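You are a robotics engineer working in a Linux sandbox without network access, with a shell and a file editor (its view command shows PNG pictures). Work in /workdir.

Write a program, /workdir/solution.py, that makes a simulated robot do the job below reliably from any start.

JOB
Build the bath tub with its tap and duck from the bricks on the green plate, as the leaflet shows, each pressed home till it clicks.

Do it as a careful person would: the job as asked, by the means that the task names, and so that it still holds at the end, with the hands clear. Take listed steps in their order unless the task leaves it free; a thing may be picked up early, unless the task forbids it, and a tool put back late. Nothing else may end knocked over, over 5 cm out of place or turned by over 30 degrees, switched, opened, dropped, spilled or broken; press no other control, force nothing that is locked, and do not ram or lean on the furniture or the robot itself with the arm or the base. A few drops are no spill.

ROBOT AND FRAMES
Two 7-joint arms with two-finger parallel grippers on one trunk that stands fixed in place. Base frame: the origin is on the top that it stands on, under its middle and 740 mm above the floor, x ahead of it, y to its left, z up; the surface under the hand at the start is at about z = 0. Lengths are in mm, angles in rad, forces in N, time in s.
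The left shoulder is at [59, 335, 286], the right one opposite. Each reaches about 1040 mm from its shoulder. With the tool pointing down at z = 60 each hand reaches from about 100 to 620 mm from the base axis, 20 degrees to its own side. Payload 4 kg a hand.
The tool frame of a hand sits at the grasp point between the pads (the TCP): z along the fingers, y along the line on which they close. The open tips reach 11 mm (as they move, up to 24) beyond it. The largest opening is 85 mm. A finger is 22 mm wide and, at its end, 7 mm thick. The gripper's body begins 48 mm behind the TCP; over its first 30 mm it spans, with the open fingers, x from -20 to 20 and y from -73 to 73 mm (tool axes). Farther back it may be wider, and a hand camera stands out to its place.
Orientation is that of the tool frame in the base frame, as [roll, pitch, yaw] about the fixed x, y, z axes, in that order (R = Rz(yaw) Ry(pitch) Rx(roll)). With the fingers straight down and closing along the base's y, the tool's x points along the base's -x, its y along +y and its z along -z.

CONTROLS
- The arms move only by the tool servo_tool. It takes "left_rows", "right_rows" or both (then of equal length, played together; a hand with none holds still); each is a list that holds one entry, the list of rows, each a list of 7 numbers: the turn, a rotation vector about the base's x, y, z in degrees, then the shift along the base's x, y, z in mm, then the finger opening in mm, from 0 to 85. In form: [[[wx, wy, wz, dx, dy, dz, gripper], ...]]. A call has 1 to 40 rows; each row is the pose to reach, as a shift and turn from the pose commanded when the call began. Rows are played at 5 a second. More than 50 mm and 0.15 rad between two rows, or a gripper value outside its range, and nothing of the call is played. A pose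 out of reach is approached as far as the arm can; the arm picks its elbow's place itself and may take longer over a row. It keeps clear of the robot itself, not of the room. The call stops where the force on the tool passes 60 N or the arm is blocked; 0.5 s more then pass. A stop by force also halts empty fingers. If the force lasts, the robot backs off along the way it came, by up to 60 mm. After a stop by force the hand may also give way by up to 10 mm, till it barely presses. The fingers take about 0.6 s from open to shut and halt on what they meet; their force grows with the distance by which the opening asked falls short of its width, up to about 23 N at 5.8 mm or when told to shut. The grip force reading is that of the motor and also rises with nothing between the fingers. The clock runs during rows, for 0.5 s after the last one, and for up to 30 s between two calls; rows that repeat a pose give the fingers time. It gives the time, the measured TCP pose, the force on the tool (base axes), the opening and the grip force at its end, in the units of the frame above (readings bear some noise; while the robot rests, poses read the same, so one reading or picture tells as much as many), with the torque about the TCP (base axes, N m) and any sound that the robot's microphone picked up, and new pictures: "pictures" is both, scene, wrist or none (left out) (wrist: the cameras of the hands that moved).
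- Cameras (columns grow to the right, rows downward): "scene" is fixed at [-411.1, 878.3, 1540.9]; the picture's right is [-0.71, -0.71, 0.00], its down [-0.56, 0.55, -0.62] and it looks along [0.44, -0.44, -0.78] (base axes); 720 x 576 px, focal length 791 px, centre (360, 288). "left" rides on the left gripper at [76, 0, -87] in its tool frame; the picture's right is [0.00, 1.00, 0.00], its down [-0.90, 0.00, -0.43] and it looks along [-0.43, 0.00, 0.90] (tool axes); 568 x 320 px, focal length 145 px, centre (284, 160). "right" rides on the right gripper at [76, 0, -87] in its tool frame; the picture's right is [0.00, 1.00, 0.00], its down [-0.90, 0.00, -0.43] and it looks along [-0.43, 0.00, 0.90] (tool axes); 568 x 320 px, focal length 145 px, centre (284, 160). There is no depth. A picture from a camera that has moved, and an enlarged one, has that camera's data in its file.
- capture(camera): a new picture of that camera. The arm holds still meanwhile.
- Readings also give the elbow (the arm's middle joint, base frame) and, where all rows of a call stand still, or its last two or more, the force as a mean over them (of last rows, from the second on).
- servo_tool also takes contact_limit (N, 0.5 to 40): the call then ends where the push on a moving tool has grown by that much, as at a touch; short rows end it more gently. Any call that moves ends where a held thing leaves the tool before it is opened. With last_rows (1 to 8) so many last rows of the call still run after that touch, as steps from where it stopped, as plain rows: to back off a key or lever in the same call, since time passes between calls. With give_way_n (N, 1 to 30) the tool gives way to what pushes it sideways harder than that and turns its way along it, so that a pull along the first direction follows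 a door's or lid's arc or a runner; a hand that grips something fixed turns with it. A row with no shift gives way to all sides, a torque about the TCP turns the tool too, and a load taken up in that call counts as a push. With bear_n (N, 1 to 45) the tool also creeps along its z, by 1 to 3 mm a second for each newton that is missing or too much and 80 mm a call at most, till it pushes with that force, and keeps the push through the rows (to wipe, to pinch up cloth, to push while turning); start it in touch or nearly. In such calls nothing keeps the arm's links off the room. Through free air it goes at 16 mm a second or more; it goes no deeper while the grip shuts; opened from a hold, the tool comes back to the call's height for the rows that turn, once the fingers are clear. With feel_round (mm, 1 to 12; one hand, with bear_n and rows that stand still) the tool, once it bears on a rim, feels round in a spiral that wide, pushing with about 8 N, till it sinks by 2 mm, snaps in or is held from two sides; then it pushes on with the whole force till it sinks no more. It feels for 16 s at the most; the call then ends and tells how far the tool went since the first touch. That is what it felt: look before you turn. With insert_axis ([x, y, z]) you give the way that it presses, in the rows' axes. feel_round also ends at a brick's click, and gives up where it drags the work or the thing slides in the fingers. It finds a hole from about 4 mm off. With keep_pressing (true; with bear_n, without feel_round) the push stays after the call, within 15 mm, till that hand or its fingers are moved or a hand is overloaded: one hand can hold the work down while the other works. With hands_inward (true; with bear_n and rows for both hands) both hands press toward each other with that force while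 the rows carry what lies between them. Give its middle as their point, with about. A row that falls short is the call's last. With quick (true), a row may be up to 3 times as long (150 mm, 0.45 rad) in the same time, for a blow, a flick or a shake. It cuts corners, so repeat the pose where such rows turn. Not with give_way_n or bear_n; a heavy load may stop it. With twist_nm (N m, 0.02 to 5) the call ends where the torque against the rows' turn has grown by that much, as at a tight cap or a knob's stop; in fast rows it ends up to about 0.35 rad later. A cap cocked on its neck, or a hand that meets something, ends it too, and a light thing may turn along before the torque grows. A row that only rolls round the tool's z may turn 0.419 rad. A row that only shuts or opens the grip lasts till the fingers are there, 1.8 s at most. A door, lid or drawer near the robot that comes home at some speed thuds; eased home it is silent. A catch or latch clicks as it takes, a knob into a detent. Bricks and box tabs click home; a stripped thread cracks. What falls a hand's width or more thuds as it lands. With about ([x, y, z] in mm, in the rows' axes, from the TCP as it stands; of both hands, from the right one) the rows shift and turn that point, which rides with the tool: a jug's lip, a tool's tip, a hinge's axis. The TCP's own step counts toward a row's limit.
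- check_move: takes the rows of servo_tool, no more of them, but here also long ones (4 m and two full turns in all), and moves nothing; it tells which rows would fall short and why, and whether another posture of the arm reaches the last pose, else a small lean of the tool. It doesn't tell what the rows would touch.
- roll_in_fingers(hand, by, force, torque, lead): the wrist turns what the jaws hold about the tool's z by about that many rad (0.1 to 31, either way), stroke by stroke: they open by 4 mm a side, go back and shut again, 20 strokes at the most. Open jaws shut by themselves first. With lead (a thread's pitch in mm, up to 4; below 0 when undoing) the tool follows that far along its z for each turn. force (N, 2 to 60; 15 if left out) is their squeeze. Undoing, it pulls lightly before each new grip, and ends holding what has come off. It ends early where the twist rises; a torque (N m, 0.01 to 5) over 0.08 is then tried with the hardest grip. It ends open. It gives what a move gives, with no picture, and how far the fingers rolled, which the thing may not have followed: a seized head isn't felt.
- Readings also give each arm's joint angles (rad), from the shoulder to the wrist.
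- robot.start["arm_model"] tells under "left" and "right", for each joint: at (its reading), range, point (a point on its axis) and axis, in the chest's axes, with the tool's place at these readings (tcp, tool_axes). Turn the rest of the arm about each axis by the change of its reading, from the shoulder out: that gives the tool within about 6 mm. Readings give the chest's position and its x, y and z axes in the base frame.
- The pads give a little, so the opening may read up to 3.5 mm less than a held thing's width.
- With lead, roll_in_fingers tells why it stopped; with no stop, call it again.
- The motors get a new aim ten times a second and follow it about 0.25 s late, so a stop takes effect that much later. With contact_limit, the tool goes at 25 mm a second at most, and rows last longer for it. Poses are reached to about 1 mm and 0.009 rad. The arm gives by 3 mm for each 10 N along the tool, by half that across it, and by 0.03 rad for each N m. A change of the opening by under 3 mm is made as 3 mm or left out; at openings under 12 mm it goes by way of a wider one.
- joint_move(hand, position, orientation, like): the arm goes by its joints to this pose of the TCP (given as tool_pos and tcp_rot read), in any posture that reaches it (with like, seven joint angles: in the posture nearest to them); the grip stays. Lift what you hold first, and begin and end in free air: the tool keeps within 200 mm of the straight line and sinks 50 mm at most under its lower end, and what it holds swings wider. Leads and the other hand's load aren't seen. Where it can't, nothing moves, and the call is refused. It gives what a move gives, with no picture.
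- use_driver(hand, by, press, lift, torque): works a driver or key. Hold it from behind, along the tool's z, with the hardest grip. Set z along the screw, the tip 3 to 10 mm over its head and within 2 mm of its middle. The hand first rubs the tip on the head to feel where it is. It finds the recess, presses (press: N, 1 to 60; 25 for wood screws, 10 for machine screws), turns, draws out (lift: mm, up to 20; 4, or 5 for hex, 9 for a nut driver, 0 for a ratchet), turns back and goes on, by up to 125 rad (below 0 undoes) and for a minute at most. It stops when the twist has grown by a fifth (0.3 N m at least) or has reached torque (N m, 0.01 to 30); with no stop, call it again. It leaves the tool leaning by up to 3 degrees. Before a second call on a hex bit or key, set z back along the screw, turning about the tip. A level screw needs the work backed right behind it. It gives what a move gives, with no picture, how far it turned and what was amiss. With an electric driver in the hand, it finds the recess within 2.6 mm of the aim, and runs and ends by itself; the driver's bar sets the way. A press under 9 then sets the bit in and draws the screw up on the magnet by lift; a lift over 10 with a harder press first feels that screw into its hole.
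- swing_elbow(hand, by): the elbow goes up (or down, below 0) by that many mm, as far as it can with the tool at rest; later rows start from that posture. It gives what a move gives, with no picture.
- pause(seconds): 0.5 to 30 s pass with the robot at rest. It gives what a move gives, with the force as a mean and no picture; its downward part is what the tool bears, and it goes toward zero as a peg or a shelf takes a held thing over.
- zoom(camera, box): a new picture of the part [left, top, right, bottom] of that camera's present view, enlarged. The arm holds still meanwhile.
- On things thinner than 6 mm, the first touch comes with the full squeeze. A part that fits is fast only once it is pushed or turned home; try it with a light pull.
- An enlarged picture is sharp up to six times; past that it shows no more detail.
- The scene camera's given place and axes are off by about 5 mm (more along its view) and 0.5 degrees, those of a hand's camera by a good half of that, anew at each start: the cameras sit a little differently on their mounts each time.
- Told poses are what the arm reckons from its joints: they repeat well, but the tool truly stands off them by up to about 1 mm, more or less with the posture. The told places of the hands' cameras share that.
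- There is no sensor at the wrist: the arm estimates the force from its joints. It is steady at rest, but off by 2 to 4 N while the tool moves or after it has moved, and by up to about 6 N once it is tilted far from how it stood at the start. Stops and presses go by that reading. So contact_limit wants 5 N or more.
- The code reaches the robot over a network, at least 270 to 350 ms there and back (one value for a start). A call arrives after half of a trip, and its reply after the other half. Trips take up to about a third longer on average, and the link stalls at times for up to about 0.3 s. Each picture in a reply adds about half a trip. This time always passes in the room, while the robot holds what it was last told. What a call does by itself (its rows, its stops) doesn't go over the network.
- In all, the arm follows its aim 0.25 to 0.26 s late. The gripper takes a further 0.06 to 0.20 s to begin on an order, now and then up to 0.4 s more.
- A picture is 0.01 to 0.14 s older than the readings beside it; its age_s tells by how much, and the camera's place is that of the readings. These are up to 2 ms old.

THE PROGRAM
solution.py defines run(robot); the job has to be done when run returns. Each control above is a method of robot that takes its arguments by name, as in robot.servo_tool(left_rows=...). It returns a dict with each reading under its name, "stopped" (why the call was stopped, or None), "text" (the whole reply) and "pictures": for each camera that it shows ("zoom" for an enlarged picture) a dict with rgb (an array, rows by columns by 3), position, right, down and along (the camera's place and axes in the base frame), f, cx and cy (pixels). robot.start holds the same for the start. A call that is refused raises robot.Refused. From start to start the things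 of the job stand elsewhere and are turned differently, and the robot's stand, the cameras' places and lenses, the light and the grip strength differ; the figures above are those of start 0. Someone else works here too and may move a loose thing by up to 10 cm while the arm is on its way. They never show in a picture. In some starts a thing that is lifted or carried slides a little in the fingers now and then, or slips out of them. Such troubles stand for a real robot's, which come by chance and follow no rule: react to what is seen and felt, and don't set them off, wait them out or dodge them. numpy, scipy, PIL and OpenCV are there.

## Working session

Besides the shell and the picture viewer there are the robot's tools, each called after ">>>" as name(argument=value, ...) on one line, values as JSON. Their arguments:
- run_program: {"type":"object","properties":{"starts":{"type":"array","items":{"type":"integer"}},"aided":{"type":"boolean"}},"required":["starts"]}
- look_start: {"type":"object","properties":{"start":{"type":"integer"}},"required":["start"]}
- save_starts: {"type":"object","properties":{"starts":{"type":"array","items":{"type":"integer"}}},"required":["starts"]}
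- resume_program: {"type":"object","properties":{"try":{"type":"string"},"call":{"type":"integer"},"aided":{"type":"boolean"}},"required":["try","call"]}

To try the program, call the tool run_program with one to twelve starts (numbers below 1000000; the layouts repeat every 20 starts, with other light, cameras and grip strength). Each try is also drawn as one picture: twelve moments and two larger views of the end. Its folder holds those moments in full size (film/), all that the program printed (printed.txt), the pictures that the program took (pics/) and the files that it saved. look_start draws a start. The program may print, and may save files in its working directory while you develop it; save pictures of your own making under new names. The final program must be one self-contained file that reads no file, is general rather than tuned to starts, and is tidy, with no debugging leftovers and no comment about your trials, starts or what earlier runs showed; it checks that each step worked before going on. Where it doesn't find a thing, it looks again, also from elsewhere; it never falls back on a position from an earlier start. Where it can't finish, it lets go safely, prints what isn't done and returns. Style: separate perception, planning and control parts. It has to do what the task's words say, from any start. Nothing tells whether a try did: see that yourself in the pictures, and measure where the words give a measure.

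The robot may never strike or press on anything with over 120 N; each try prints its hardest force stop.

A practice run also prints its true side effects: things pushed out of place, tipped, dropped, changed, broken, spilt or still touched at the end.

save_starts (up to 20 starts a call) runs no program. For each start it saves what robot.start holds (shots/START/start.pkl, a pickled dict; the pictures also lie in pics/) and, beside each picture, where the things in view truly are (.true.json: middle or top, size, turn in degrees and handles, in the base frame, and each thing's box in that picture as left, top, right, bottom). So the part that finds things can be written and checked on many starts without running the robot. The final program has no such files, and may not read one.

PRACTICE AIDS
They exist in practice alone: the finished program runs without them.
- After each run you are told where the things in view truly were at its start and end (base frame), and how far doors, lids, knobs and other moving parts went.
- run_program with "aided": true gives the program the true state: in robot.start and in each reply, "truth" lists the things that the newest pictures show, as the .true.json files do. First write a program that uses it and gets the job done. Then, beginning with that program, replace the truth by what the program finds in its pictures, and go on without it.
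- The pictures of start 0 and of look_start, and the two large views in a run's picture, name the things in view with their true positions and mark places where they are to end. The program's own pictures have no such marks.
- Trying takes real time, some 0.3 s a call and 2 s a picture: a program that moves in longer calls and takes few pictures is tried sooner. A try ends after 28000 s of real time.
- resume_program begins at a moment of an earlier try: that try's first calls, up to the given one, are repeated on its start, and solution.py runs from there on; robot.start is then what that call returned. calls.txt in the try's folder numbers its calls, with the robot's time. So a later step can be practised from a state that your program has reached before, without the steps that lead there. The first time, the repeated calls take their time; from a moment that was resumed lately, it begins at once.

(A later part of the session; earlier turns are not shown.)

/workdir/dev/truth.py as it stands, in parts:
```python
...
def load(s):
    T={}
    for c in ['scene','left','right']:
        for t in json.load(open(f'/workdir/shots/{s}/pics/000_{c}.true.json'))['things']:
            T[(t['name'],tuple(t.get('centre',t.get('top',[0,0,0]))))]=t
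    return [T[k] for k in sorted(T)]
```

>>> run_program(starts=[1,9,15,16,18,24])

```text
start 1: the program ran to its end; ended at 14 s after 18 calls; force stops 0; side effects: none; picture: runs/008_start1/film.png
truly, at the start (base frame, mm): green base plate middle [409.0, 97.0, 11.0], turned 169.0 degrees; pink round brick middle [293.0, 528.0, 12.0], turned 93.0 degrees; pink round brick middle [183.0, -185.0, 12.0], turned 1.0 degrees; white two-by-eight brick middle [439.0, -136.0, 18.0], turned 3.0 degrees; white two-by-four brick middle [338.0, 251.0, 18.0], turned 38.0 degrees; white two-by-two brick middle [309.0, 327.0, 18.0], turned -9.0 degrees; white two-by-four brick middle [328.0, -274.0, 16.0], turned -31.0 degrees; light blue two-by-four building plate middle [321.0, -42.0, 11.0], turned 88.0 degrees; light blue two-by-four building plate middle [475.0, 465.0, 11.0], turned -116.0 degrees; grey round brick middle [218.0, 348.0, 16.0], turned -176.0 degrees; grey round brick middle [229.0, -237.0, 18.0], turned 98.0 degrees; grey two-by-three building plate middle [172.0, 437.0, 5.0], turned -11.0 degrees; yellow two-by-three brick middle [372.0, 480.0, 15.0], turned -71.0 degrees; orange two-by-three building plate middle [239.0, -127.0, 11.0], turned -10.0 degrees; yellow two-by-two brick middle [258.0, 136.0, 18.0], turned -99.0 degrees; brick tub leaflet middle [630.0, 431.0, 133.0], turned -89.0 degrees
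truly, at the end (base frame, mm): green base plate middle [409.0, 97.0, 11.0], turned 169.0 degrees; pink round brick middle [293.0, 528.0, 12.0], turned 93.0 degrees; pink round brick middle [183.0, -185.0, 12.0], turned 1.0 degrees; white two-by-eight brick middle [439.0, -136.0, 18.0], turned 3.0 degrees; white two-by-four brick middle [338.0, 251.0, 18.0], turned 38.0 degrees; white two-by-two brick middle [309.0, 327.0, 18.0], turned -9.0 degrees; white two-by-four brick middle [328.0, -274.0, 16.0], turned -31.0 degrees; light blue two-by-four building plate middle [321.0, -42.0, 11.0], turned 88.0 degrees; light blue two-by-four building plate middle [475.0, 465.0, 11.0], turned -116.0 degrees; grey round brick middle [218.0, 348.0, 16.0], turned -176.0 degrees; grey round brick middle [229.0, -237.0, 18.0], turned 98.0 degrees; grey two-by-three building plate middle [172.0, 437.0, 5.0], turned -11.0 degrees; yellow two-by-three brick middle [372.0, 480.0, 15.0], turned -71.0 degrees; orange two-by-three building plate middle [239.0, -127.0, 11.0], turned -10.0 degrees; yellow two-by-two brick middle [258.0, 136.0, 18.0], turned -99.0 degrees; play board middle [360.0, 100.0, 3.0], turned -90.0 degrees

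start 9: the program ran to its end; ended at 15 s after 18 calls; force stops 0; side effects: none; picture: runs/008_start9/film.png
truly, at the start (base frame, mm): green base plate middle [244.0, 30.0, 11.0], turned -27.0 degrees; pink round brick middle [379.0, 500.0, 12.0], turned -136.0 degrees; pink round brick middle [199.0, -131.0, 18.0], turned 24.0 degrees; white two-by-eight brick middle [403.0, -151.0, 18.0], turned 106.0 degrees; white two-by-four brick middle [367.0, 220.0, 18.0], turned -71.0 degrees; white two-by-two brick middle [305.0, 274.0, 18.0], turned -132.0 degrees; white two-by-four brick middle [293.0, -282.0, 18.0], turned 159.0 degrees; light blue two-by-four building plate middle [301.0, -109.0, 11.0], turned -146.0 degrees; light blue two-by-four building plate middle [430.0, 368.0, 11.0], turned -114.0 degrees; grey round brick middle [200.0, 273.0, 18.0], turned 5.0 degrees; grey round brick middle [157.0, -243.0, 12.0], turned 104.0 degrees; grey two-by-three building plate middle [160.0, 376.0, 9.0], turned 111.0 degrees; yellow two-by-three brick middle [274.0, 441.0, 12.0], turned 101.0 degrees; orange two-by-three building plate middle [165.0, -348.0, 5.0], turned -146.0 degrees; brick tub leaflet middle [576.0, 409.0, 133.0], turned -90.0 degrees; purple t-shirt middle [576.0, -222.0, 31.0], its own corners (two of the hem, then the upper outer ends) [[544.0, -233.0, 9.0], [570.0, -240.0, 1.0], [634.0, -308.0, 1.0], [549.0, -122.0, 2.0]], the middle of its top edge [620.0, -205.0, 2.0], 21% lying open
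truly, at the end (base frame, mm): green base plate middle [244.0, 30.0, 11.0], turned -27.0 degrees; pink round brick middle [379.0, 500.0, 12.0], turned -136.0 degrees; pink round brick middle [199.0, -131.0, 18.0], turned 24.0 degrees; white two-by-eight brick middle [403.0, -151.0, 18.0], turned 106.0 degrees; white two-by-four brick middle [367.0, 220.0, 18.0], turned -71.0 degrees; white two-by-two brick middle [305.0, 274.0, 18.0], turned -132.0 degrees; white two-by-four brick middle [293.0, -282.0, 18.0], turned 159.0 degrees; light blue two-by-four building plate middle [301.0, -109.0, 11.0], turned -146.0 degrees; light blue two-by-four building plate middle [430.0, 368.0, 11.0], turned -114.0 degrees; grey round brick middle [200.0, 273.0, 18.0], turned 5.0 degrees; grey round brick middle [157.0, -243.0, 12.0], turned 104.0 degrees; grey two-by-three building plate middle [160.0, 376.0, 9.0], turned 111.0 degrees; yellow two-by-three brick middle [274.0, 441.0, 12.0], turned 101.0 degrees; orange two-by-three building plate middle [165.0, -348.0, 5.0], turned -146.0 degrees; yellow two-by-two brick middle [164.0, 178.0, 16.0], turned -31.0 degrees; brick tub leaflet middle [576.0, 409.0, 133.0], turned -90.0 degrees

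start 15: the program ran to its end; ended at 12 s after 18 calls; force stops 0; side effects: none; picture: runs/008_start15/film.png
truly, at the start (base frame, mm): green base plate middle [399.0, 15.0, 11.0], turned -42.0 degrees; pink round brick middle [266.0, 410.0, 12.0], turned 81.0 degrees; pink round brick middle [240.0, -147.0, 18.0], turned -126.0 degrees; white two-by-eight brick middle [367.0, -276.0, 18.0], turned 163.0 degrees; white two-by-four brick middle [326.0, 203.0, 18.0], turned -11.0 degrees; white two-by-two brick middle [418.0, 208.0, 18.0], turned -159.0 degrees; white two-by-four brick middle [203.0, -260.0, 15.0], turned -133.0 degrees; light blue two-by-four building plate middle [318.0, -186.0, 11.0], turned 91.0 degrees; light blue two-by-four building plate middle [450.0, 309.0, 11.0], turned 91.0 degrees; grey round brick middle [204.0, 176.0, 12.0], turned -36.0 degrees; grey round brick middle [282.0, -370.0, 15.0], turned 23.0 degrees; grey two-by-three building plate middle [180.0, 365.0, 5.0], turned -45.0 degrees; yellow two-by-three brick middle [329.0, 420.0, 12.0], turned 30.0 degrees; orange two-by-three building plate middle [200.0, -415.0, 5.0], turned -142.0 degrees; yellow two-by-two brick middle [219.0, 72.0, 17.0], turned 98.0 degrees; purple t-shirt middle [626.0, -272.0, 31.0], its own corners (two of the hem, then the upper outer ends) [[594.0, -283.0, 9.0], [620.0, -290.0, 1.0], [684.0, -358.0, 1.0], [599.0, -172.0, 2.0]], the middle of its top edge [670.0, -255.0, 2.0], 21% lying open
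truly, at the end (base frame, mm): green base plate middle [399.0, 15.0, 11.0], turned -42.0 degrees; pink round brick middle [266.0, 410.0, 12.0], turned 81.0 degrees; pink round brick middle [240.0, -147.0, 18.0], turned -126.0 degrees; white two-by-eight brick middle [367.0, -276.0, 18.0], turned 163.0 degrees; white two-by-four brick middle [326.0, 203.0, 18.0], turned -11.0 degrees; white two-by-two brick middle [418.0, 208.0, 18.0], turned -159.0 degrees; white two-by-four brick middle [203.0, -260.0, 15.0], turned -133.0 degrees; light blue two-by-four building plate middle [318.0, -186.0, 11.0], turned 91.0 degrees; light blue two-by-four building plate middle [450.0, 309.0, 11.0], turned 91.0 degrees; grey round brick middle [204.0, 176.0, 12.0], turned -36.0 degrees; grey round brick middle [282.0, -370.0, 15.0], turned 23.0 degrees; grey two-by-three building plate middle [180.0, 365.0, 5.0], turned -45.0 degrees; yellow two-by-three brick middle [329.0, 420.0, 12.0], turned 30.0 degrees; orange two-by-three building plate middle [200.0, -415.0, 5.0], turned -142.0 degrees; yellow two-by-two brick middle [219.0, 72.0, 17.0], turned 98.0 degrees; brick tub leaflet middle [620.0, 310.0, 133.0], turned -90.0 degrees

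start 16: the program ran to its end; ended at 13 s after 18 calls; force stops 0; side effects: none; picture: runs/008_start16/film.png
truly, at the start (base frame, mm): green base plate middle [349.0, 15.0, 11.0], turned -157.0 degrees; pink round brick middle [318.0, 421.0, 12.0], turned -175.0 degrees; pink round brick middle [233.0, -114.0, 18.0], turned -29.0 degrees; white two-by-eight brick middle [361.0, -211.0, 18.0], turned -46.0 degrees; white two-by-four brick middle [286.0, 146.0, 18.0], turned -157.0 degrees; white two-by-two brick middle [366.0, 171.0, 18.0], turned 76.0 degrees; white two-by-four brick middle [198.0, -240.0, 18.0], turned -73.0 degrees; light blue two-by-four building plate middle [156.0, -100.0, 9.0], turned 9.0 degrees; light blue two-by-four building plate middle [406.0, 330.0, 11.0], turned -137.0 degrees; grey round brick middle [147.0, 155.0, 12.0], turned 149.0 degrees; grey round brick middle [263.0, -247.0, 18.0], turned 92.0 degrees; grey two-by-three building plate middle [160.0, 355.0, 9.0], turned 123.0 degrees; yellow two-by-three brick middle [243.0, 413.0, 12.0], turned 22.0 degrees; orange two-by-three building plate middle [161.0, -421.0, 5.0], turned 73.0 degrees; yellow two-by-two brick middle [160.0, 74.0, 15.0], turned 58.0 degrees; brick tub leaflet middle [582.0, 312.0, 133.0], turned -91.0 degrees
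truly, at the end (base frame, mm): green base plate middle [349.0, 15.0, 11.0], turned -157.0 degrees; pink round brick middle [318.0, 421.0, 12.0], turned -175.0 degrees; pink round brick middle [233.0, -114.0, 18.0], turned -29.0 degrees; white two-by-eight brick middle [361.0, -211.0, 18.0], turned -46.0 degrees; white two-by-four brick middle [286.0, 146.0, 18.0], turned -157.0 degrees; white two-by-two brick middle [366.0, 171.0, 18.0], turned 76.0 degrees; white two-by-four brick middle [198.0, -240.0, 18.0], turned -73.0 degrees; light blue two-by-four building plate middle [156.0, -100.0, 9.0], turned 9.0 degrees; light blue two-by-four building plate middle [406.0, 330.0, 11.0], turned -137.0 degrees; grey round brick middle [147.0, 155.0, 12.0], turned 149.0 degrees; grey round brick middle [263.0, -247.0, 18.0], turned 92.0 degrees; grey two-by-three building plate middle [160.0, 355.0, 9.0], turned 123.0 degrees; yellow two-by-three brick middle [243.0, 413.0, 12.0], turned 22.0 degrees; orange two-by-three building plate middle [161.0, -421.0, 5.0], turned 73.0 degrees; yellow two-by-two brick middle [160.0, 74.0, 15.0], turned 58.0 degrees; brick tub leaflet middle [582.0, 312.0, 133.0], turned -91.0 degrees

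start 18: the program ran to its end; ended at 12 s after 18 calls; force stops 0; side effects: none; picture: runs/008_start18/film.png
truly, at the start (base frame, mm): green base plate middle [272.0, 69.0, 11.0], turned -8.0 degrees; pink round brick middle [332.0, 425.0, 12.0], turned -23.0 degrees; pink round brick middle [214.0, -153.0, 15.0], turned -135.0 degrees; white two-by-eight brick middle [414.0, -233.0, 18.0], turned -45.0 degrees; white two-by-four brick middle [319.0, 245.0, 18.0], turned 92.0 degrees; white two-by-two brick middle [435.0, 214.0, 18.0], turned 34.0 degrees; white two-by-four brick middle [275.0, -404.0, 12.0], turned 129.0 degrees; light blue two-by-four building plate middle [182.0, -335.0, 5.0], turned 133.0 degrees; light blue two-by-four building plate middle [450.0, 309.0, 11.0], turned 91.0 degrees; grey round brick middle [254.0, 161.0, 18.0], turned 100.0 degrees; grey two-by-three building plate middle [256.0, 297.0, 11.0], turned -1.0 degrees; yellow two-by-three brick middle [427.0, 430.0, 12.0], turned 83.0 degrees; orange two-by-three building plate middle [275.0, -276.0, 11.0], turned -124.0 degrees; yellow two-by-two brick middle [195.0, 228.0, 12.0], turned 111.0 degrees; brick tub leaflet middle [621.0, 322.0, 133.0], turned -89.0 degrees; play board middle [360.0, 0.0, 3.0], turned -90.0 degrees
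truly, at the end (base frame, mm): green base plate middle [272.0, 69.0, 11.0], turned -8.0 degrees; pink round brick middle [332.0, 425.0, 12.0], turned -23.0 degrees; pink round brick middle [214.0, -153.0, 15.0], turned -135.0 degrees; white two-by-eight brick middle [414.0, -233.0, 18.0], turned -45.0 degrees; white two-by-four brick middle [319.0, 245.0, 18.0], turned 92.0 degrees; white two-by-two brick middle [435.0, 214.0, 18.0], turned 34.0 degrees; white two-by-four brick middle [275.0, -404.0, 12.0], turned 129.0 degrees; light blue two-by-four building plate middle [182.0, -335.0, 5.0], turned 133.0 degrees; light blue two-by-four building plate middle [450.0, 309.0, 11.0], turned 91.0 degrees; grey round brick middle [254.0, 161.0, 18.0], turned 100.0 degrees; grey round brick middle [203.0, -228.0, 12.0], turned -11.0 degrees; grey two-by-three building plate middle [256.0, 297.0, 11.0], turned -1.0 degrees; yellow two-by-three brick middle [427.0, 430.0, 12.0], turned 83.0 degrees; orange two-by-three building plate middle [275.0, -276.0, 11.0], turned -124.0 degrees; yellow two-by-two brick middle [195.0, 228.0, 12.0], turned 111.0 degrees; brick tub leaflet middle [621.0, 322.0, 133.0], turned -89.0 degrees

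start 24: the program ran to its end; ended at 14 s after 18 calls; force stops 0; side effects: none; picture: runs/008_start24/film.png
truly, at the start (base frame, mm): green base plate middle [339.0, 52.0, 11.0], turned -41.0 degrees; pink round brick middle [280.0, 424.0, 12.0], turned 75.0 degrees; pink round brick middle [216.0, -176.0, 15.0], turned -167.0 degrees; white two-by-eight brick middle [460.0, -234.0, 18.0], turned -93.0 degrees; white two-by-four brick middle [326.0, 205.0, 18.0], turned 173.0 degrees; white two-by-two brick middle [416.0, 234.0, 18.0], turned 44.0 degrees; white two-by-four brick middle [217.0, -408.0, 12.0], turned 143.0 degrees; light blue two-by-four building plate middle [358.0, -144.0, 11.0], turned -173.0 degrees; light blue two-by-four building plate middle [488.0, 316.0, 11.0], turned -95.0 degrees; grey round brick middle [257.0, 242.0, 18.0], turned 92.0 degrees; grey round brick middle [331.0, -397.0, 12.0], turned -124.0 degrees; grey two-by-three building plate middle [179.0, 330.0, 5.0], turned 4.0 degrees; yellow two-by-three brick middle [278.0, 332.0, 18.0], turned -6.0 degrees; orange two-by-three building plate middle [259.0, -284.0, 11.0], turned 4.0 degrees; yellow two-by-two brick middle [186.0, 107.0, 12.0], turned 89.0 degrees; play board middle [360.0, 0.0, 3.0], turned -90.0 degrees
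truly, at the end (base frame, mm): green base plate middle [339.0, 52.0, 11.0], turned -41.0 degrees; pink round brick middle [280.0, 424.0, 12.0], turned 75.0 degrees; pink round brick middle [216.0, -176.0, 15.0], turned -167.0 degrees; white two-by-eight brick middle [460.0, -234.0, 18.0], turned -93.0 degrees; white two-by-four brick middle [326.0, 205.0, 18.0], turned 173.0 degrees; white two-by-two brick middle [416.0, 234.0, 18.0], turned 44.0 degrees; white two-by-four brick middle [217.0, -408.0, 12.0], turned 143.0 degrees; light blue two-by-four building plate middle [358.0, -144.0, 11.0], turned -173.0 degrees; light blue two-by-four building plate middle [488.0, 316.0, 11.0], turned -95.0 degrees; grey round brick middle [257.0, 242.0, 18.0], turned 92.0 degrees; grey round brick middle [331.0, -397.0, 12.0], turned -124.0 degrees; grey two-by-three building plate middle [179.0, 330.0, 5.0], turned 4.0 degrees; yellow two-by-three brick middle [278.0, 332.0, 18.0], turned -6.0 degrees; orange two-by-three building plate middle [259.0, -284.0, 11.0], turned 4.0 degrees; yellow two-by-two brick middle [186.0, 107.0, 12.0], turned 89.0 degrees; brick tub leaflet middle [625.0, 336.0, 133.0], turned -89.0 degrees
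```

```bash
cd /workdir; python3 -c "
from PIL import Image
import glob
im=Image.new('RGB',(568*3,320*4))
for k,d in enumerate(sorted(glob.glob('runs/008*'))):
    f=[x for x in sorted(glob.glob(d+'/pics/*.png')) if 'zoom' not in x and '000_' not in x]
    for i in range(2): im.paste(Image.open(f[i]),((k%3)*568,((k//3)*2+i)*320))
    print(d,f)
im.save('/tmp/m0.png')"
```

```text
runs/008_start1 ['runs/008_start1/pics/006_left.png', 'runs/008_start1/pics/013_right.png']
runs/008_start15 ['runs/008_start15/pics/006_left.png', 'runs/008_start15/pics/013_right.png']
runs/008_start16 ['runs/008_start16/pics/006_left.png', 'runs/008_start16/pics/013_right.png']
runs/008_start18 ['runs/008_start18/pics/006_left.png', 'runs/008_start18/pics/013_right.png']
runs/008_start24 ['runs/008_start24/pics/006_left.png', 'runs/008_start24/pics/013_right.png']
runs/008_start9 ['runs/008_start9/pics/006_left.png', 'runs/008_start9/pics/013_right.png']
```

View /tmp/m0.png

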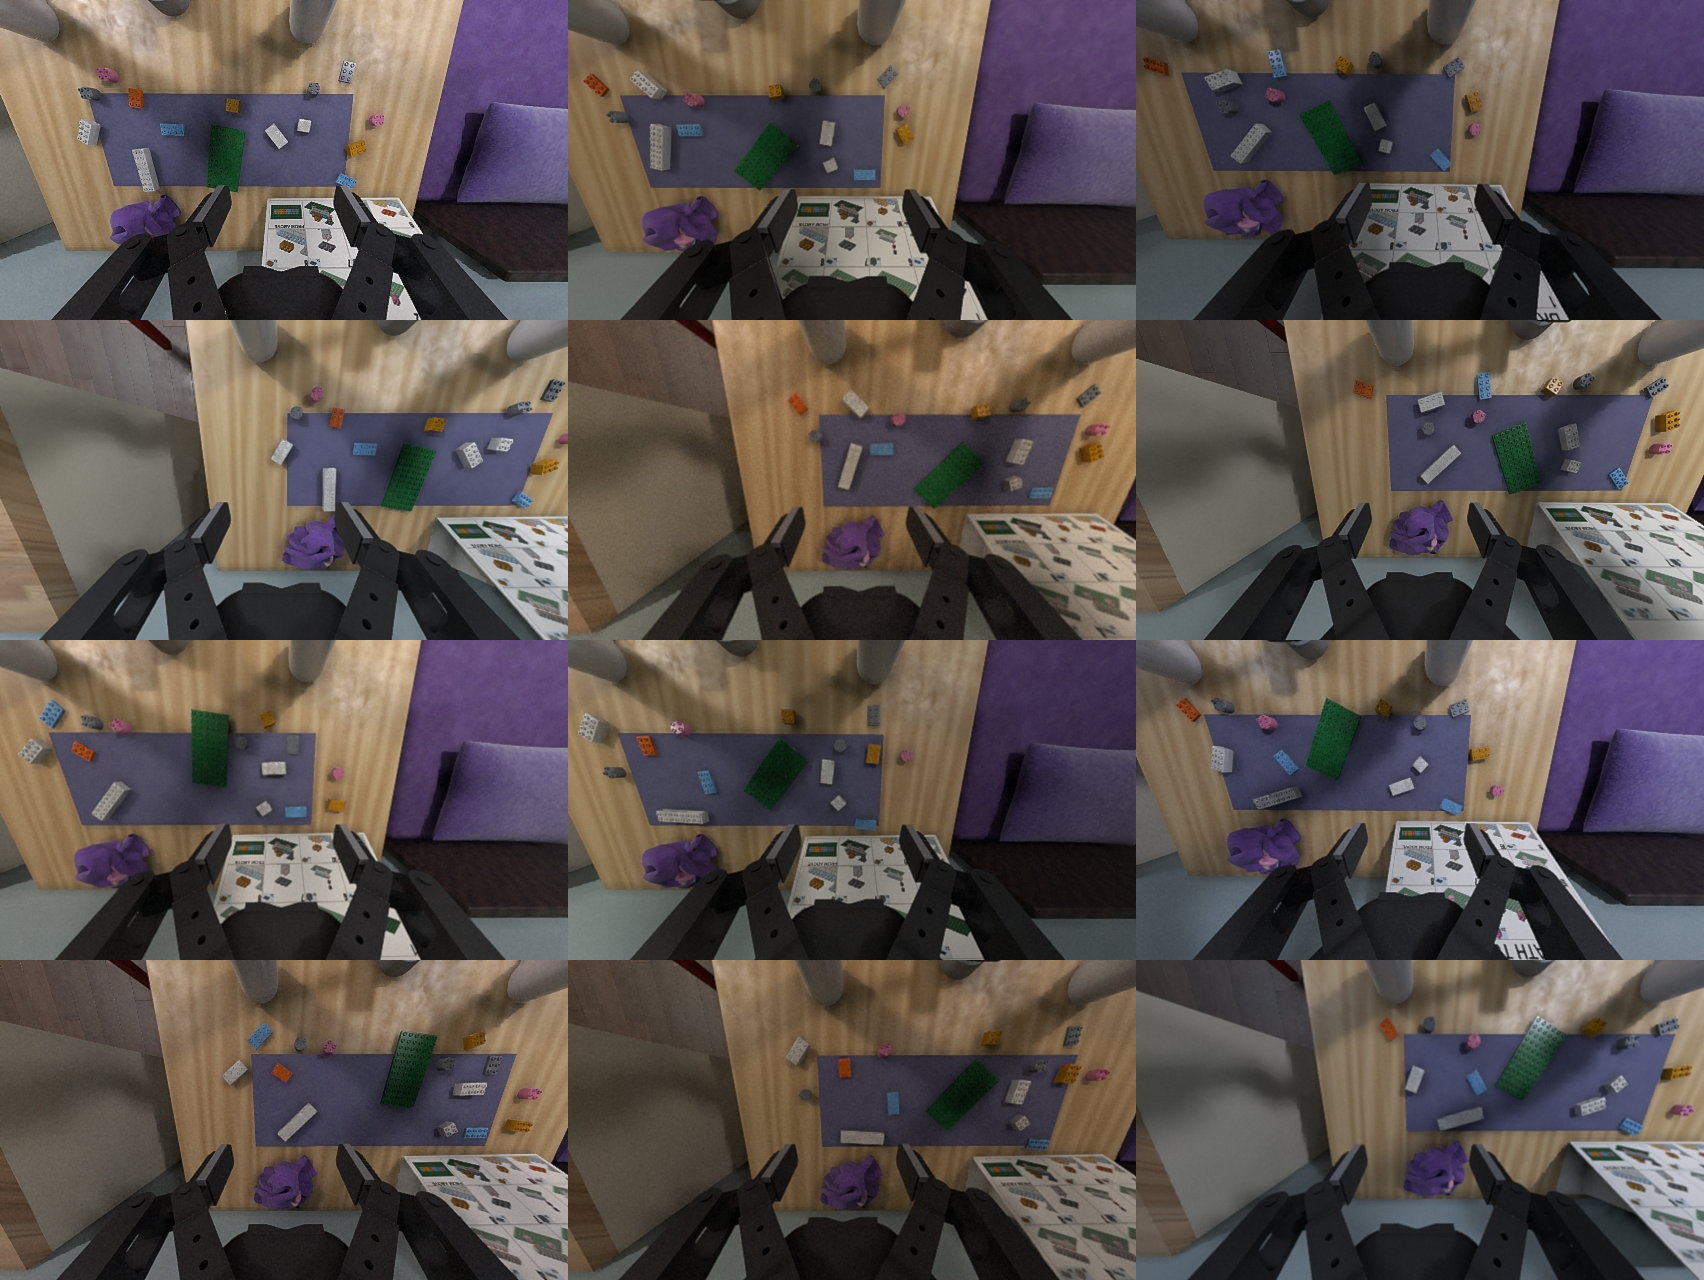

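```bash
cd /workdir
python3 -c "
from PIL import Image
import glob
im=Image.new('RGB',(568*3,320*2))
f=sorted(glob.glob('runs/008_start9/pics/*zoom.png')); g=sorted(glob.glob('runs/008_start24/pics/*zoom.png'))
for k,x in enumerate([f[0],f[2],f[7],g[1],g[2],g[7]]): im.paste(Image.open(x),((k%3)*568,(k//3)*320))
im.save('/tmp/m0.png')
a=Image.open('runs/005_start0/pics/044_zoom.png').crop((150,20,380,260)).resize((920,960),Image.BICUBIC); a.save('/tmp/m1.png')"; cat runs/008_start9/pics/007_zoom.json
```

```text
{"position": [307.4, 270.3, 431.1], "right": [-0.0026, 1.0, -0.0023], "down": [0.9725, 0.003, 0.2331], "along": [0.2331, -0.0017, -0.9725], "f": 579.3, "cx": 576.0, "cy": 560.0, "age_s": 0.108}
```

View /tmp/m0.png

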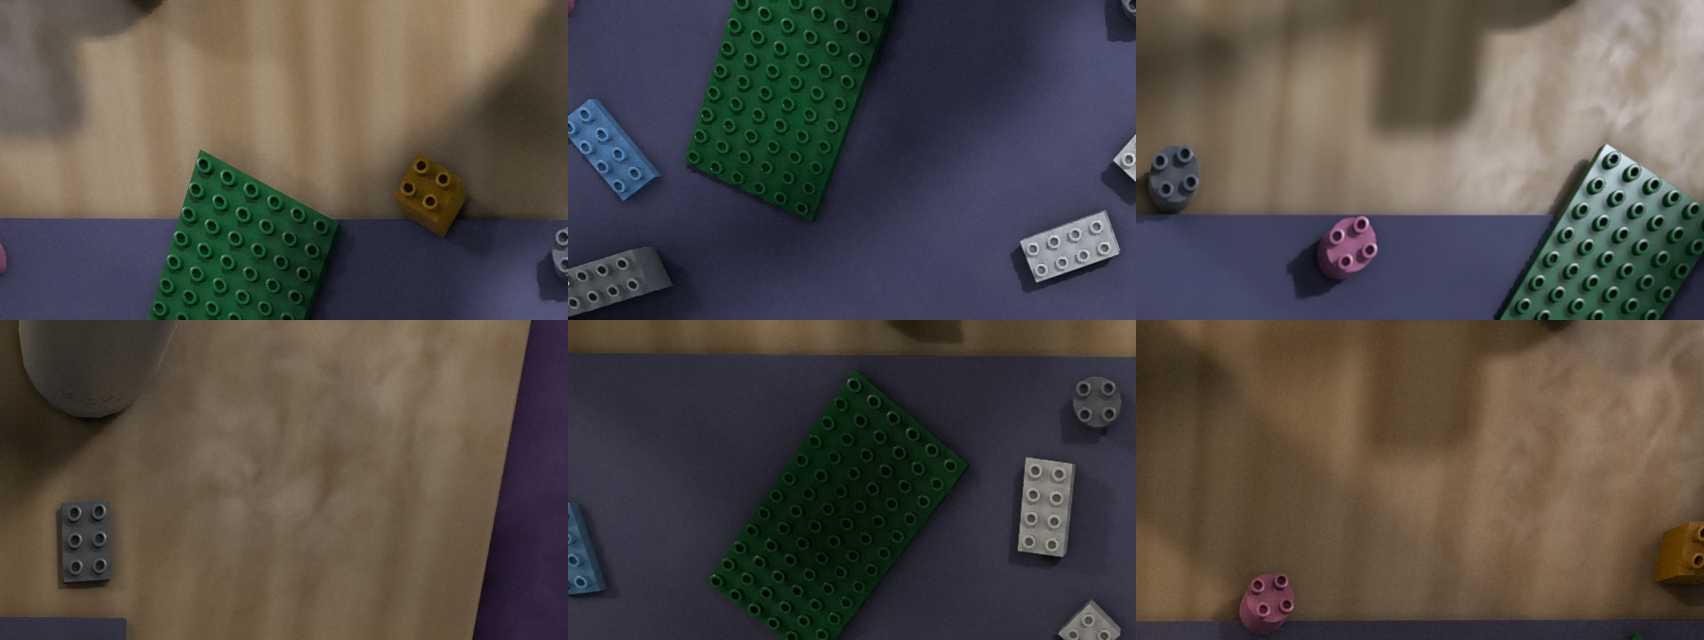

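```bash
cd /workdir; mkdir -p dev/src; cat > dev/src/a_model.py <<'E'
"""Builds the brick bath tub of the leaflet on the green base plate.

Parts of this file: the model, perception, planning, control, and the job itself.
Lengths are in mm, angles in rad. A pose is a 4 x 4 matrix. A piece's own frame lies in
the middle of its underside, with x along its length and z up through its studs.
"""
import itertools
import math
from dataclasses import dataclass
from functools import lru_cache

import cv2
import numpy as np
from scipy.optimize import least_squares
from scipy.spatial.transform import Rotation

# ======================================================================================
# The model
# ======================================================================================

PITCH = 16.0
BRICK_H, PLATE_H, STUD_H = 19.2, 6.4, 4.2
STUD_R, HOLE_R = 4.7, 3.1
PLAY = 0.2                    # a piece is this much smaller than its share of the stud grid


@dataclass(frozen=True)
class Kind:
    """A sort of piece."""
    name: str
    colour: str
    cols: int
    height: float
    rows: int = 2
    round: bool = False

    @property
    def half(self):
        return np.array([self.cols * PITCH - PLAY, self.rows * PITCH - PLAY]) / 2

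    @property
    def studs(self):
        """Middles of the studs' tops."""
        return np.array([[(i - (self.cols - 1) / 2) * PITCH, (j - (self.rows - 1) / 2) * PITCH,
                          self.height + STUD_H] for i in range(self.cols) for j in range(self.rows)])

    @property
    def turns(self):
        """Turns about z that leave the piece looking the same."""
        count = 4 if self.cols == self.rows else 2
        return [2 * math.pi * k / count for k in range(count)]


BASE = Kind("green base plate", "green", 12, PLATE_H, rows=6)
FOOT = Kind("pink round brick", "pink", 2, BRICK_H, round=True)
WHITE_8 = Kind("white 2x8 brick", "white", 8, BRICK_H)
WHITE_4 = Kind("white 2x4 brick", "white", 4, BRICK_H)
WHITE_2 = Kind("white 2x2 brick", "white", 2, BRICK_H)
WATER = Kind("light blue 2x4 plate", "blue", 4, PLATE_H)
PIPE = Kind("grey round brick", "grey", 2, BRICK_H, round=True)
SPOUT = Kind("grey 2x3 plate", "grey", 3, PLATE_H)
BODY = Kind("yellow 2x3 brick", "yellow", 3, BRICK_H)
BEAK = Kind("orange 2x3 plate", "orange", 3, PLATE_H)
HEAD = Kind("yellow 2x2 brick", "yellow", 2, BRICK_H)

# The leaflet in its order: each piece with the first of the base plate's twelve stud
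# columns that it covers. All pieces lie along the plate's two middle rows.
LEAFLET = [(FOOT, 2), (FOOT, 8), (WHITE_8, 2), (WHITE_4, 1), (WHITE_2, 5), (WHITE_4, 7),
           (WATER, 3), (WATER, 7), (PIPE, 1), (PIPE, 1), (SPOUT, 1), (BODY, 7), (BEAK, 6), (HEAD, 7)]
KINDS = list(dict.fromkeys(kind for kind, _ in LEAFLET))


def pose_of(position=(0, 0, 0), rotvec=(0, 0, 0)):
    pose = np.eye(4)
    pose[:3, :3] = Rotation.from_rotvec(np.array(rotvec, float)).as_matrix()
    pose[:3, 3] = position
    return pose


def turn_z(angle):
    return pose_of(rotvec=(0, 0, angle))


def inverse(pose):
    result = np.eye(4)
    result[:3, :3] = pose[:3, :3].T
    result[:3, 3] = -pose[:3, :3].T @ pose[:3, 3]
    return result


def apply(pose, points):
    return np.asarray(points, float) @ pose[:3, :3].T + pose[:3, 3]


def rotvec_of(pose):
    return Rotation.from_matrix(pose[:3, :3]).as_rotvec()


def yaw_of(pose):
    return math.atan2(pose[1, 0], pose[0, 0])


def tilt_of(pose):
    return math.acos(min(1.0, abs(pose[2, 2])))


def wrap(angle):
    return (angle + math.pi) % (2 * math.pi) - math.pi


E
cat > dev/src/b_vision.py <<'E'
# ======================================================================================
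# Perception
# ======================================================================================

class View:
    """A picture with its camera. `mount` corrects the told camera pose, in the camera's own frame."""

    def __init__(self, picture, mount=None):
        self.rgb = np.asarray(picture["rgb"])[:, :, :3].astype(np.float32)
        self.f, self.centre = float(picture["f"]), np.array([picture["cx"], picture["cy"]], float) - 0.5
        axes = np.column_stack([picture["right"], picture["down"], picture["along"]])
        self.told = pose_of(picture["position"], Rotation.from_matrix(axes).as_rotvec())
        self.pose = self.told if mount is None else self.told @ mount
        self._edges = None

    def project(self, points):
        local = apply(inverse(self.pose), points)
        return self.f * local[..., :2] / np.maximum(local[..., 2:], 1.0) + self.centre

    def inside(self, pixels, margin=0):
        height, width = self.rgb.shape[:2]
        return ((pixels[..., 0] >= margin) & (pixels[..., 0] <= width - 1 - margin)
                & (pixels[..., 1] >= margin) & (pixels[..., 1] <= height - 1 - margin))

    def pixel_size(self, point):
        """Millimetres that one pixel spans at a point."""
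        return max(1.0, apply(inverse(self.pose), point)[2]) / self.f

    def rectify(self, image, plane, low, high, cell):
        """The image as it lies on the x-y plane of a pose, from corner `low` to `high`."""
        size = np.ceil((np.asarray(high) - low) / cell).astype(int) + 1
        to_camera = (inverse(self.pose) @ plane)[:3, [0, 1, 3]]
        lens = np.array([[self.f, 0, self.centre[0]], [0, self.f, self.centre[1]], [0, 0, 1]])
        grid = np.array([[cell, 0, low[0]], [0, cell, low[1]], [0, 0, 1]])
        return cv2.warpPerspective(image, lens @ to_camera @ grid, tuple(size),
                                   flags=cv2.INTER_LINEAR | cv2.WARP_INVERSE_MAP, borderMode=cv2.BORDER_REPLICATE)

    @property
    def edges(self):
        """Gradients (x, y) of the log of brightness and of each colour, and their noise."""
        if self._edges is None:
            layers = np.dstack([self.rgb.mean(axis=2), self.rgb])
            smooth = cv2.GaussianBlur(np.log(layers + np.float32([10, 20, 20, 20])), (0, 0), 0.9)
            across = cv2.Sobel(smooth, cv2.CV_32F, 1, 0, ksize=3, scale=0.125)
            down = cv2.Sobel(smooth, cv2.CV_32F, 0, 1, ksize=3, scale=0.125)
            noise = np.percentile(np.hypot(across[::3, ::3, 0], down[::3, ::3, 0]), 35)
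            self._edges = across, down, max(float(noise), 0.002)
        return self._edges


def sample(image, pixels):
    pixels = pixels.astype(np.float32)
    return cv2.remap(image, pixels[..., 0], pixels[..., 1], cv2.INTER_LINEAR, borderMode=cv2.BORDER_REPLICATE)


def stud_map(view, plane, low, high, cell=0.5):
    """How much each spot of a plane looks like a stud's top: a bright ring round a dark hole."""
    bright = np.log(view.rgb.mean(axis=2) + 10)
    middle = apply(plane, [*((np.asarray(low) + high) / 2), 0])
    bright = cv2.GaussianBlur(bright, (0, 0), max(0.5, 0.3 / view.pixel_size(middle)))
    flat = view.rectify(bright, plane, low, high, cell)
    slope = [cv2.Sobel(flat, cv2.CV_32F, *order, ksize=3, scale=0.125 / cell) for order in ((1, 0), (0, 1))]
    strength = slope[0] ** 2 + slope[1] ** 2
    scale = np.sqrt(strength + 0.3 * cv2.GaussianBlur(strength, (0, 0), 3 / cell) + 0.012 ** 2)
    reach = int(6.5 / cell)
    y, x = np.mgrid[-reach:reach + 1, -reach:reach + 1] * cell
    radius = np.maximum(np.hypot(x, y), 1e-6)
    hole, rim = (np.exp(-0.5 * ((radius - r) / 0.35) ** 2) for r in (HOLE_R - 0.15, STUD_R + 0.1))
    ring = 0.65 * hole / hole.sum() - 0.35 * rim / rim.sum()
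    return sum(cv2.filter2D(part / scale, -1, (ring * axis / radius).astype(np.float32))
               for part, axis in zip(slope, (x, y)))
E
cat > dev/lib.py <<'E'
import sys,glob,json,re,os
sys.path.insert(0,'/workdir/dev')
import numpy as np, cv2
from PIL import Image
src=''.join(open(f).read() for f in sorted(glob.glob('/workdir/dev/src/*.py')))
exec(compile(src,'/tmp/joined.py','exec'),globals()); open('/tmp/joined.py','w').write(src)
def pic(path):
    d=json.load(open(path[:-4]+'.json')); d={k:np.array(v) if isinstance(v,list) else v for k,v in d.items()}
    d['rgb']=np.array(Image.open(path).convert('RGB')); return d
def save(ims,cols,path='/tmp/m0.png',scale=1):
    h=max(i.shape[0] for i in ims); w=max(i.shape[1] for i in ims); rows=(len(ims)+cols-1)//cols
    out=np.zeros((rows*h,cols*w,3),np.uint8)
    for k,i in enumerate(ims):
        if i.ndim==2: i=np.dstack([i]*3)
        out[(k//cols)*h:(k//cols)*h+i.shape[0],(k%cols)*w:(k%cols)*w+i.shape[1]]=np.clip(i,0,255)
    if scale!=1: out=cv2.resize(out,None,fx=scale,fy=scale,interpolation=cv2.INTER_AREA)
    Image.fromarray(out).save(path)
def stitch(ps):
    x0=[-p['cx'] for p in ps]; y0=[-p['cy'] for p in ps]; X=min(x0); Y=min(y0)
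    out=np.zeros((int(round(max(y0)-Y))+320,int(round(max(x0)-X))+568,3),np.uint8)
    for p,x,y in zip(ps,x0,y0): out[int(round(y-Y)):int(round(y-Y))+320,int(round(x-X)):int(round(x-X))+568]=p['rgb']
    return dict(ps[0],rgb=out,cx=-X,cy=-Y)
E
cat > /tmp/t.py <<'E'
exec(open('/workdir/dev/lib.py').read())
ims=[]
for s,k in((9,0),(24,0),(15,1)):
    f=sorted(glob.glob(f'runs/008_start{s}/pics/*zoom.png'))
    v=View(stitch([pic(x) for x in f[k*6:k*6+6]]))
    pl=pose_of((0,0,21))@np.array([[0,1,0,0],[1,0,0,0],[0,0,-1,0],[0,0,0,1.]])
    lo,hi=((-100,110),(520,510)) if k==0 else ((-520,110),(100,510))
    m=stud_map(v,pl,lo,hi); r=v.rectify(v.rgb,pl,lo,hi,0.5)
    ims+=[r*1.3,np.clip(m,0,1)*450]
save(ims,2,scale=0.62)
E
python3 /tmp/t.py
```

```text
(no output)
```

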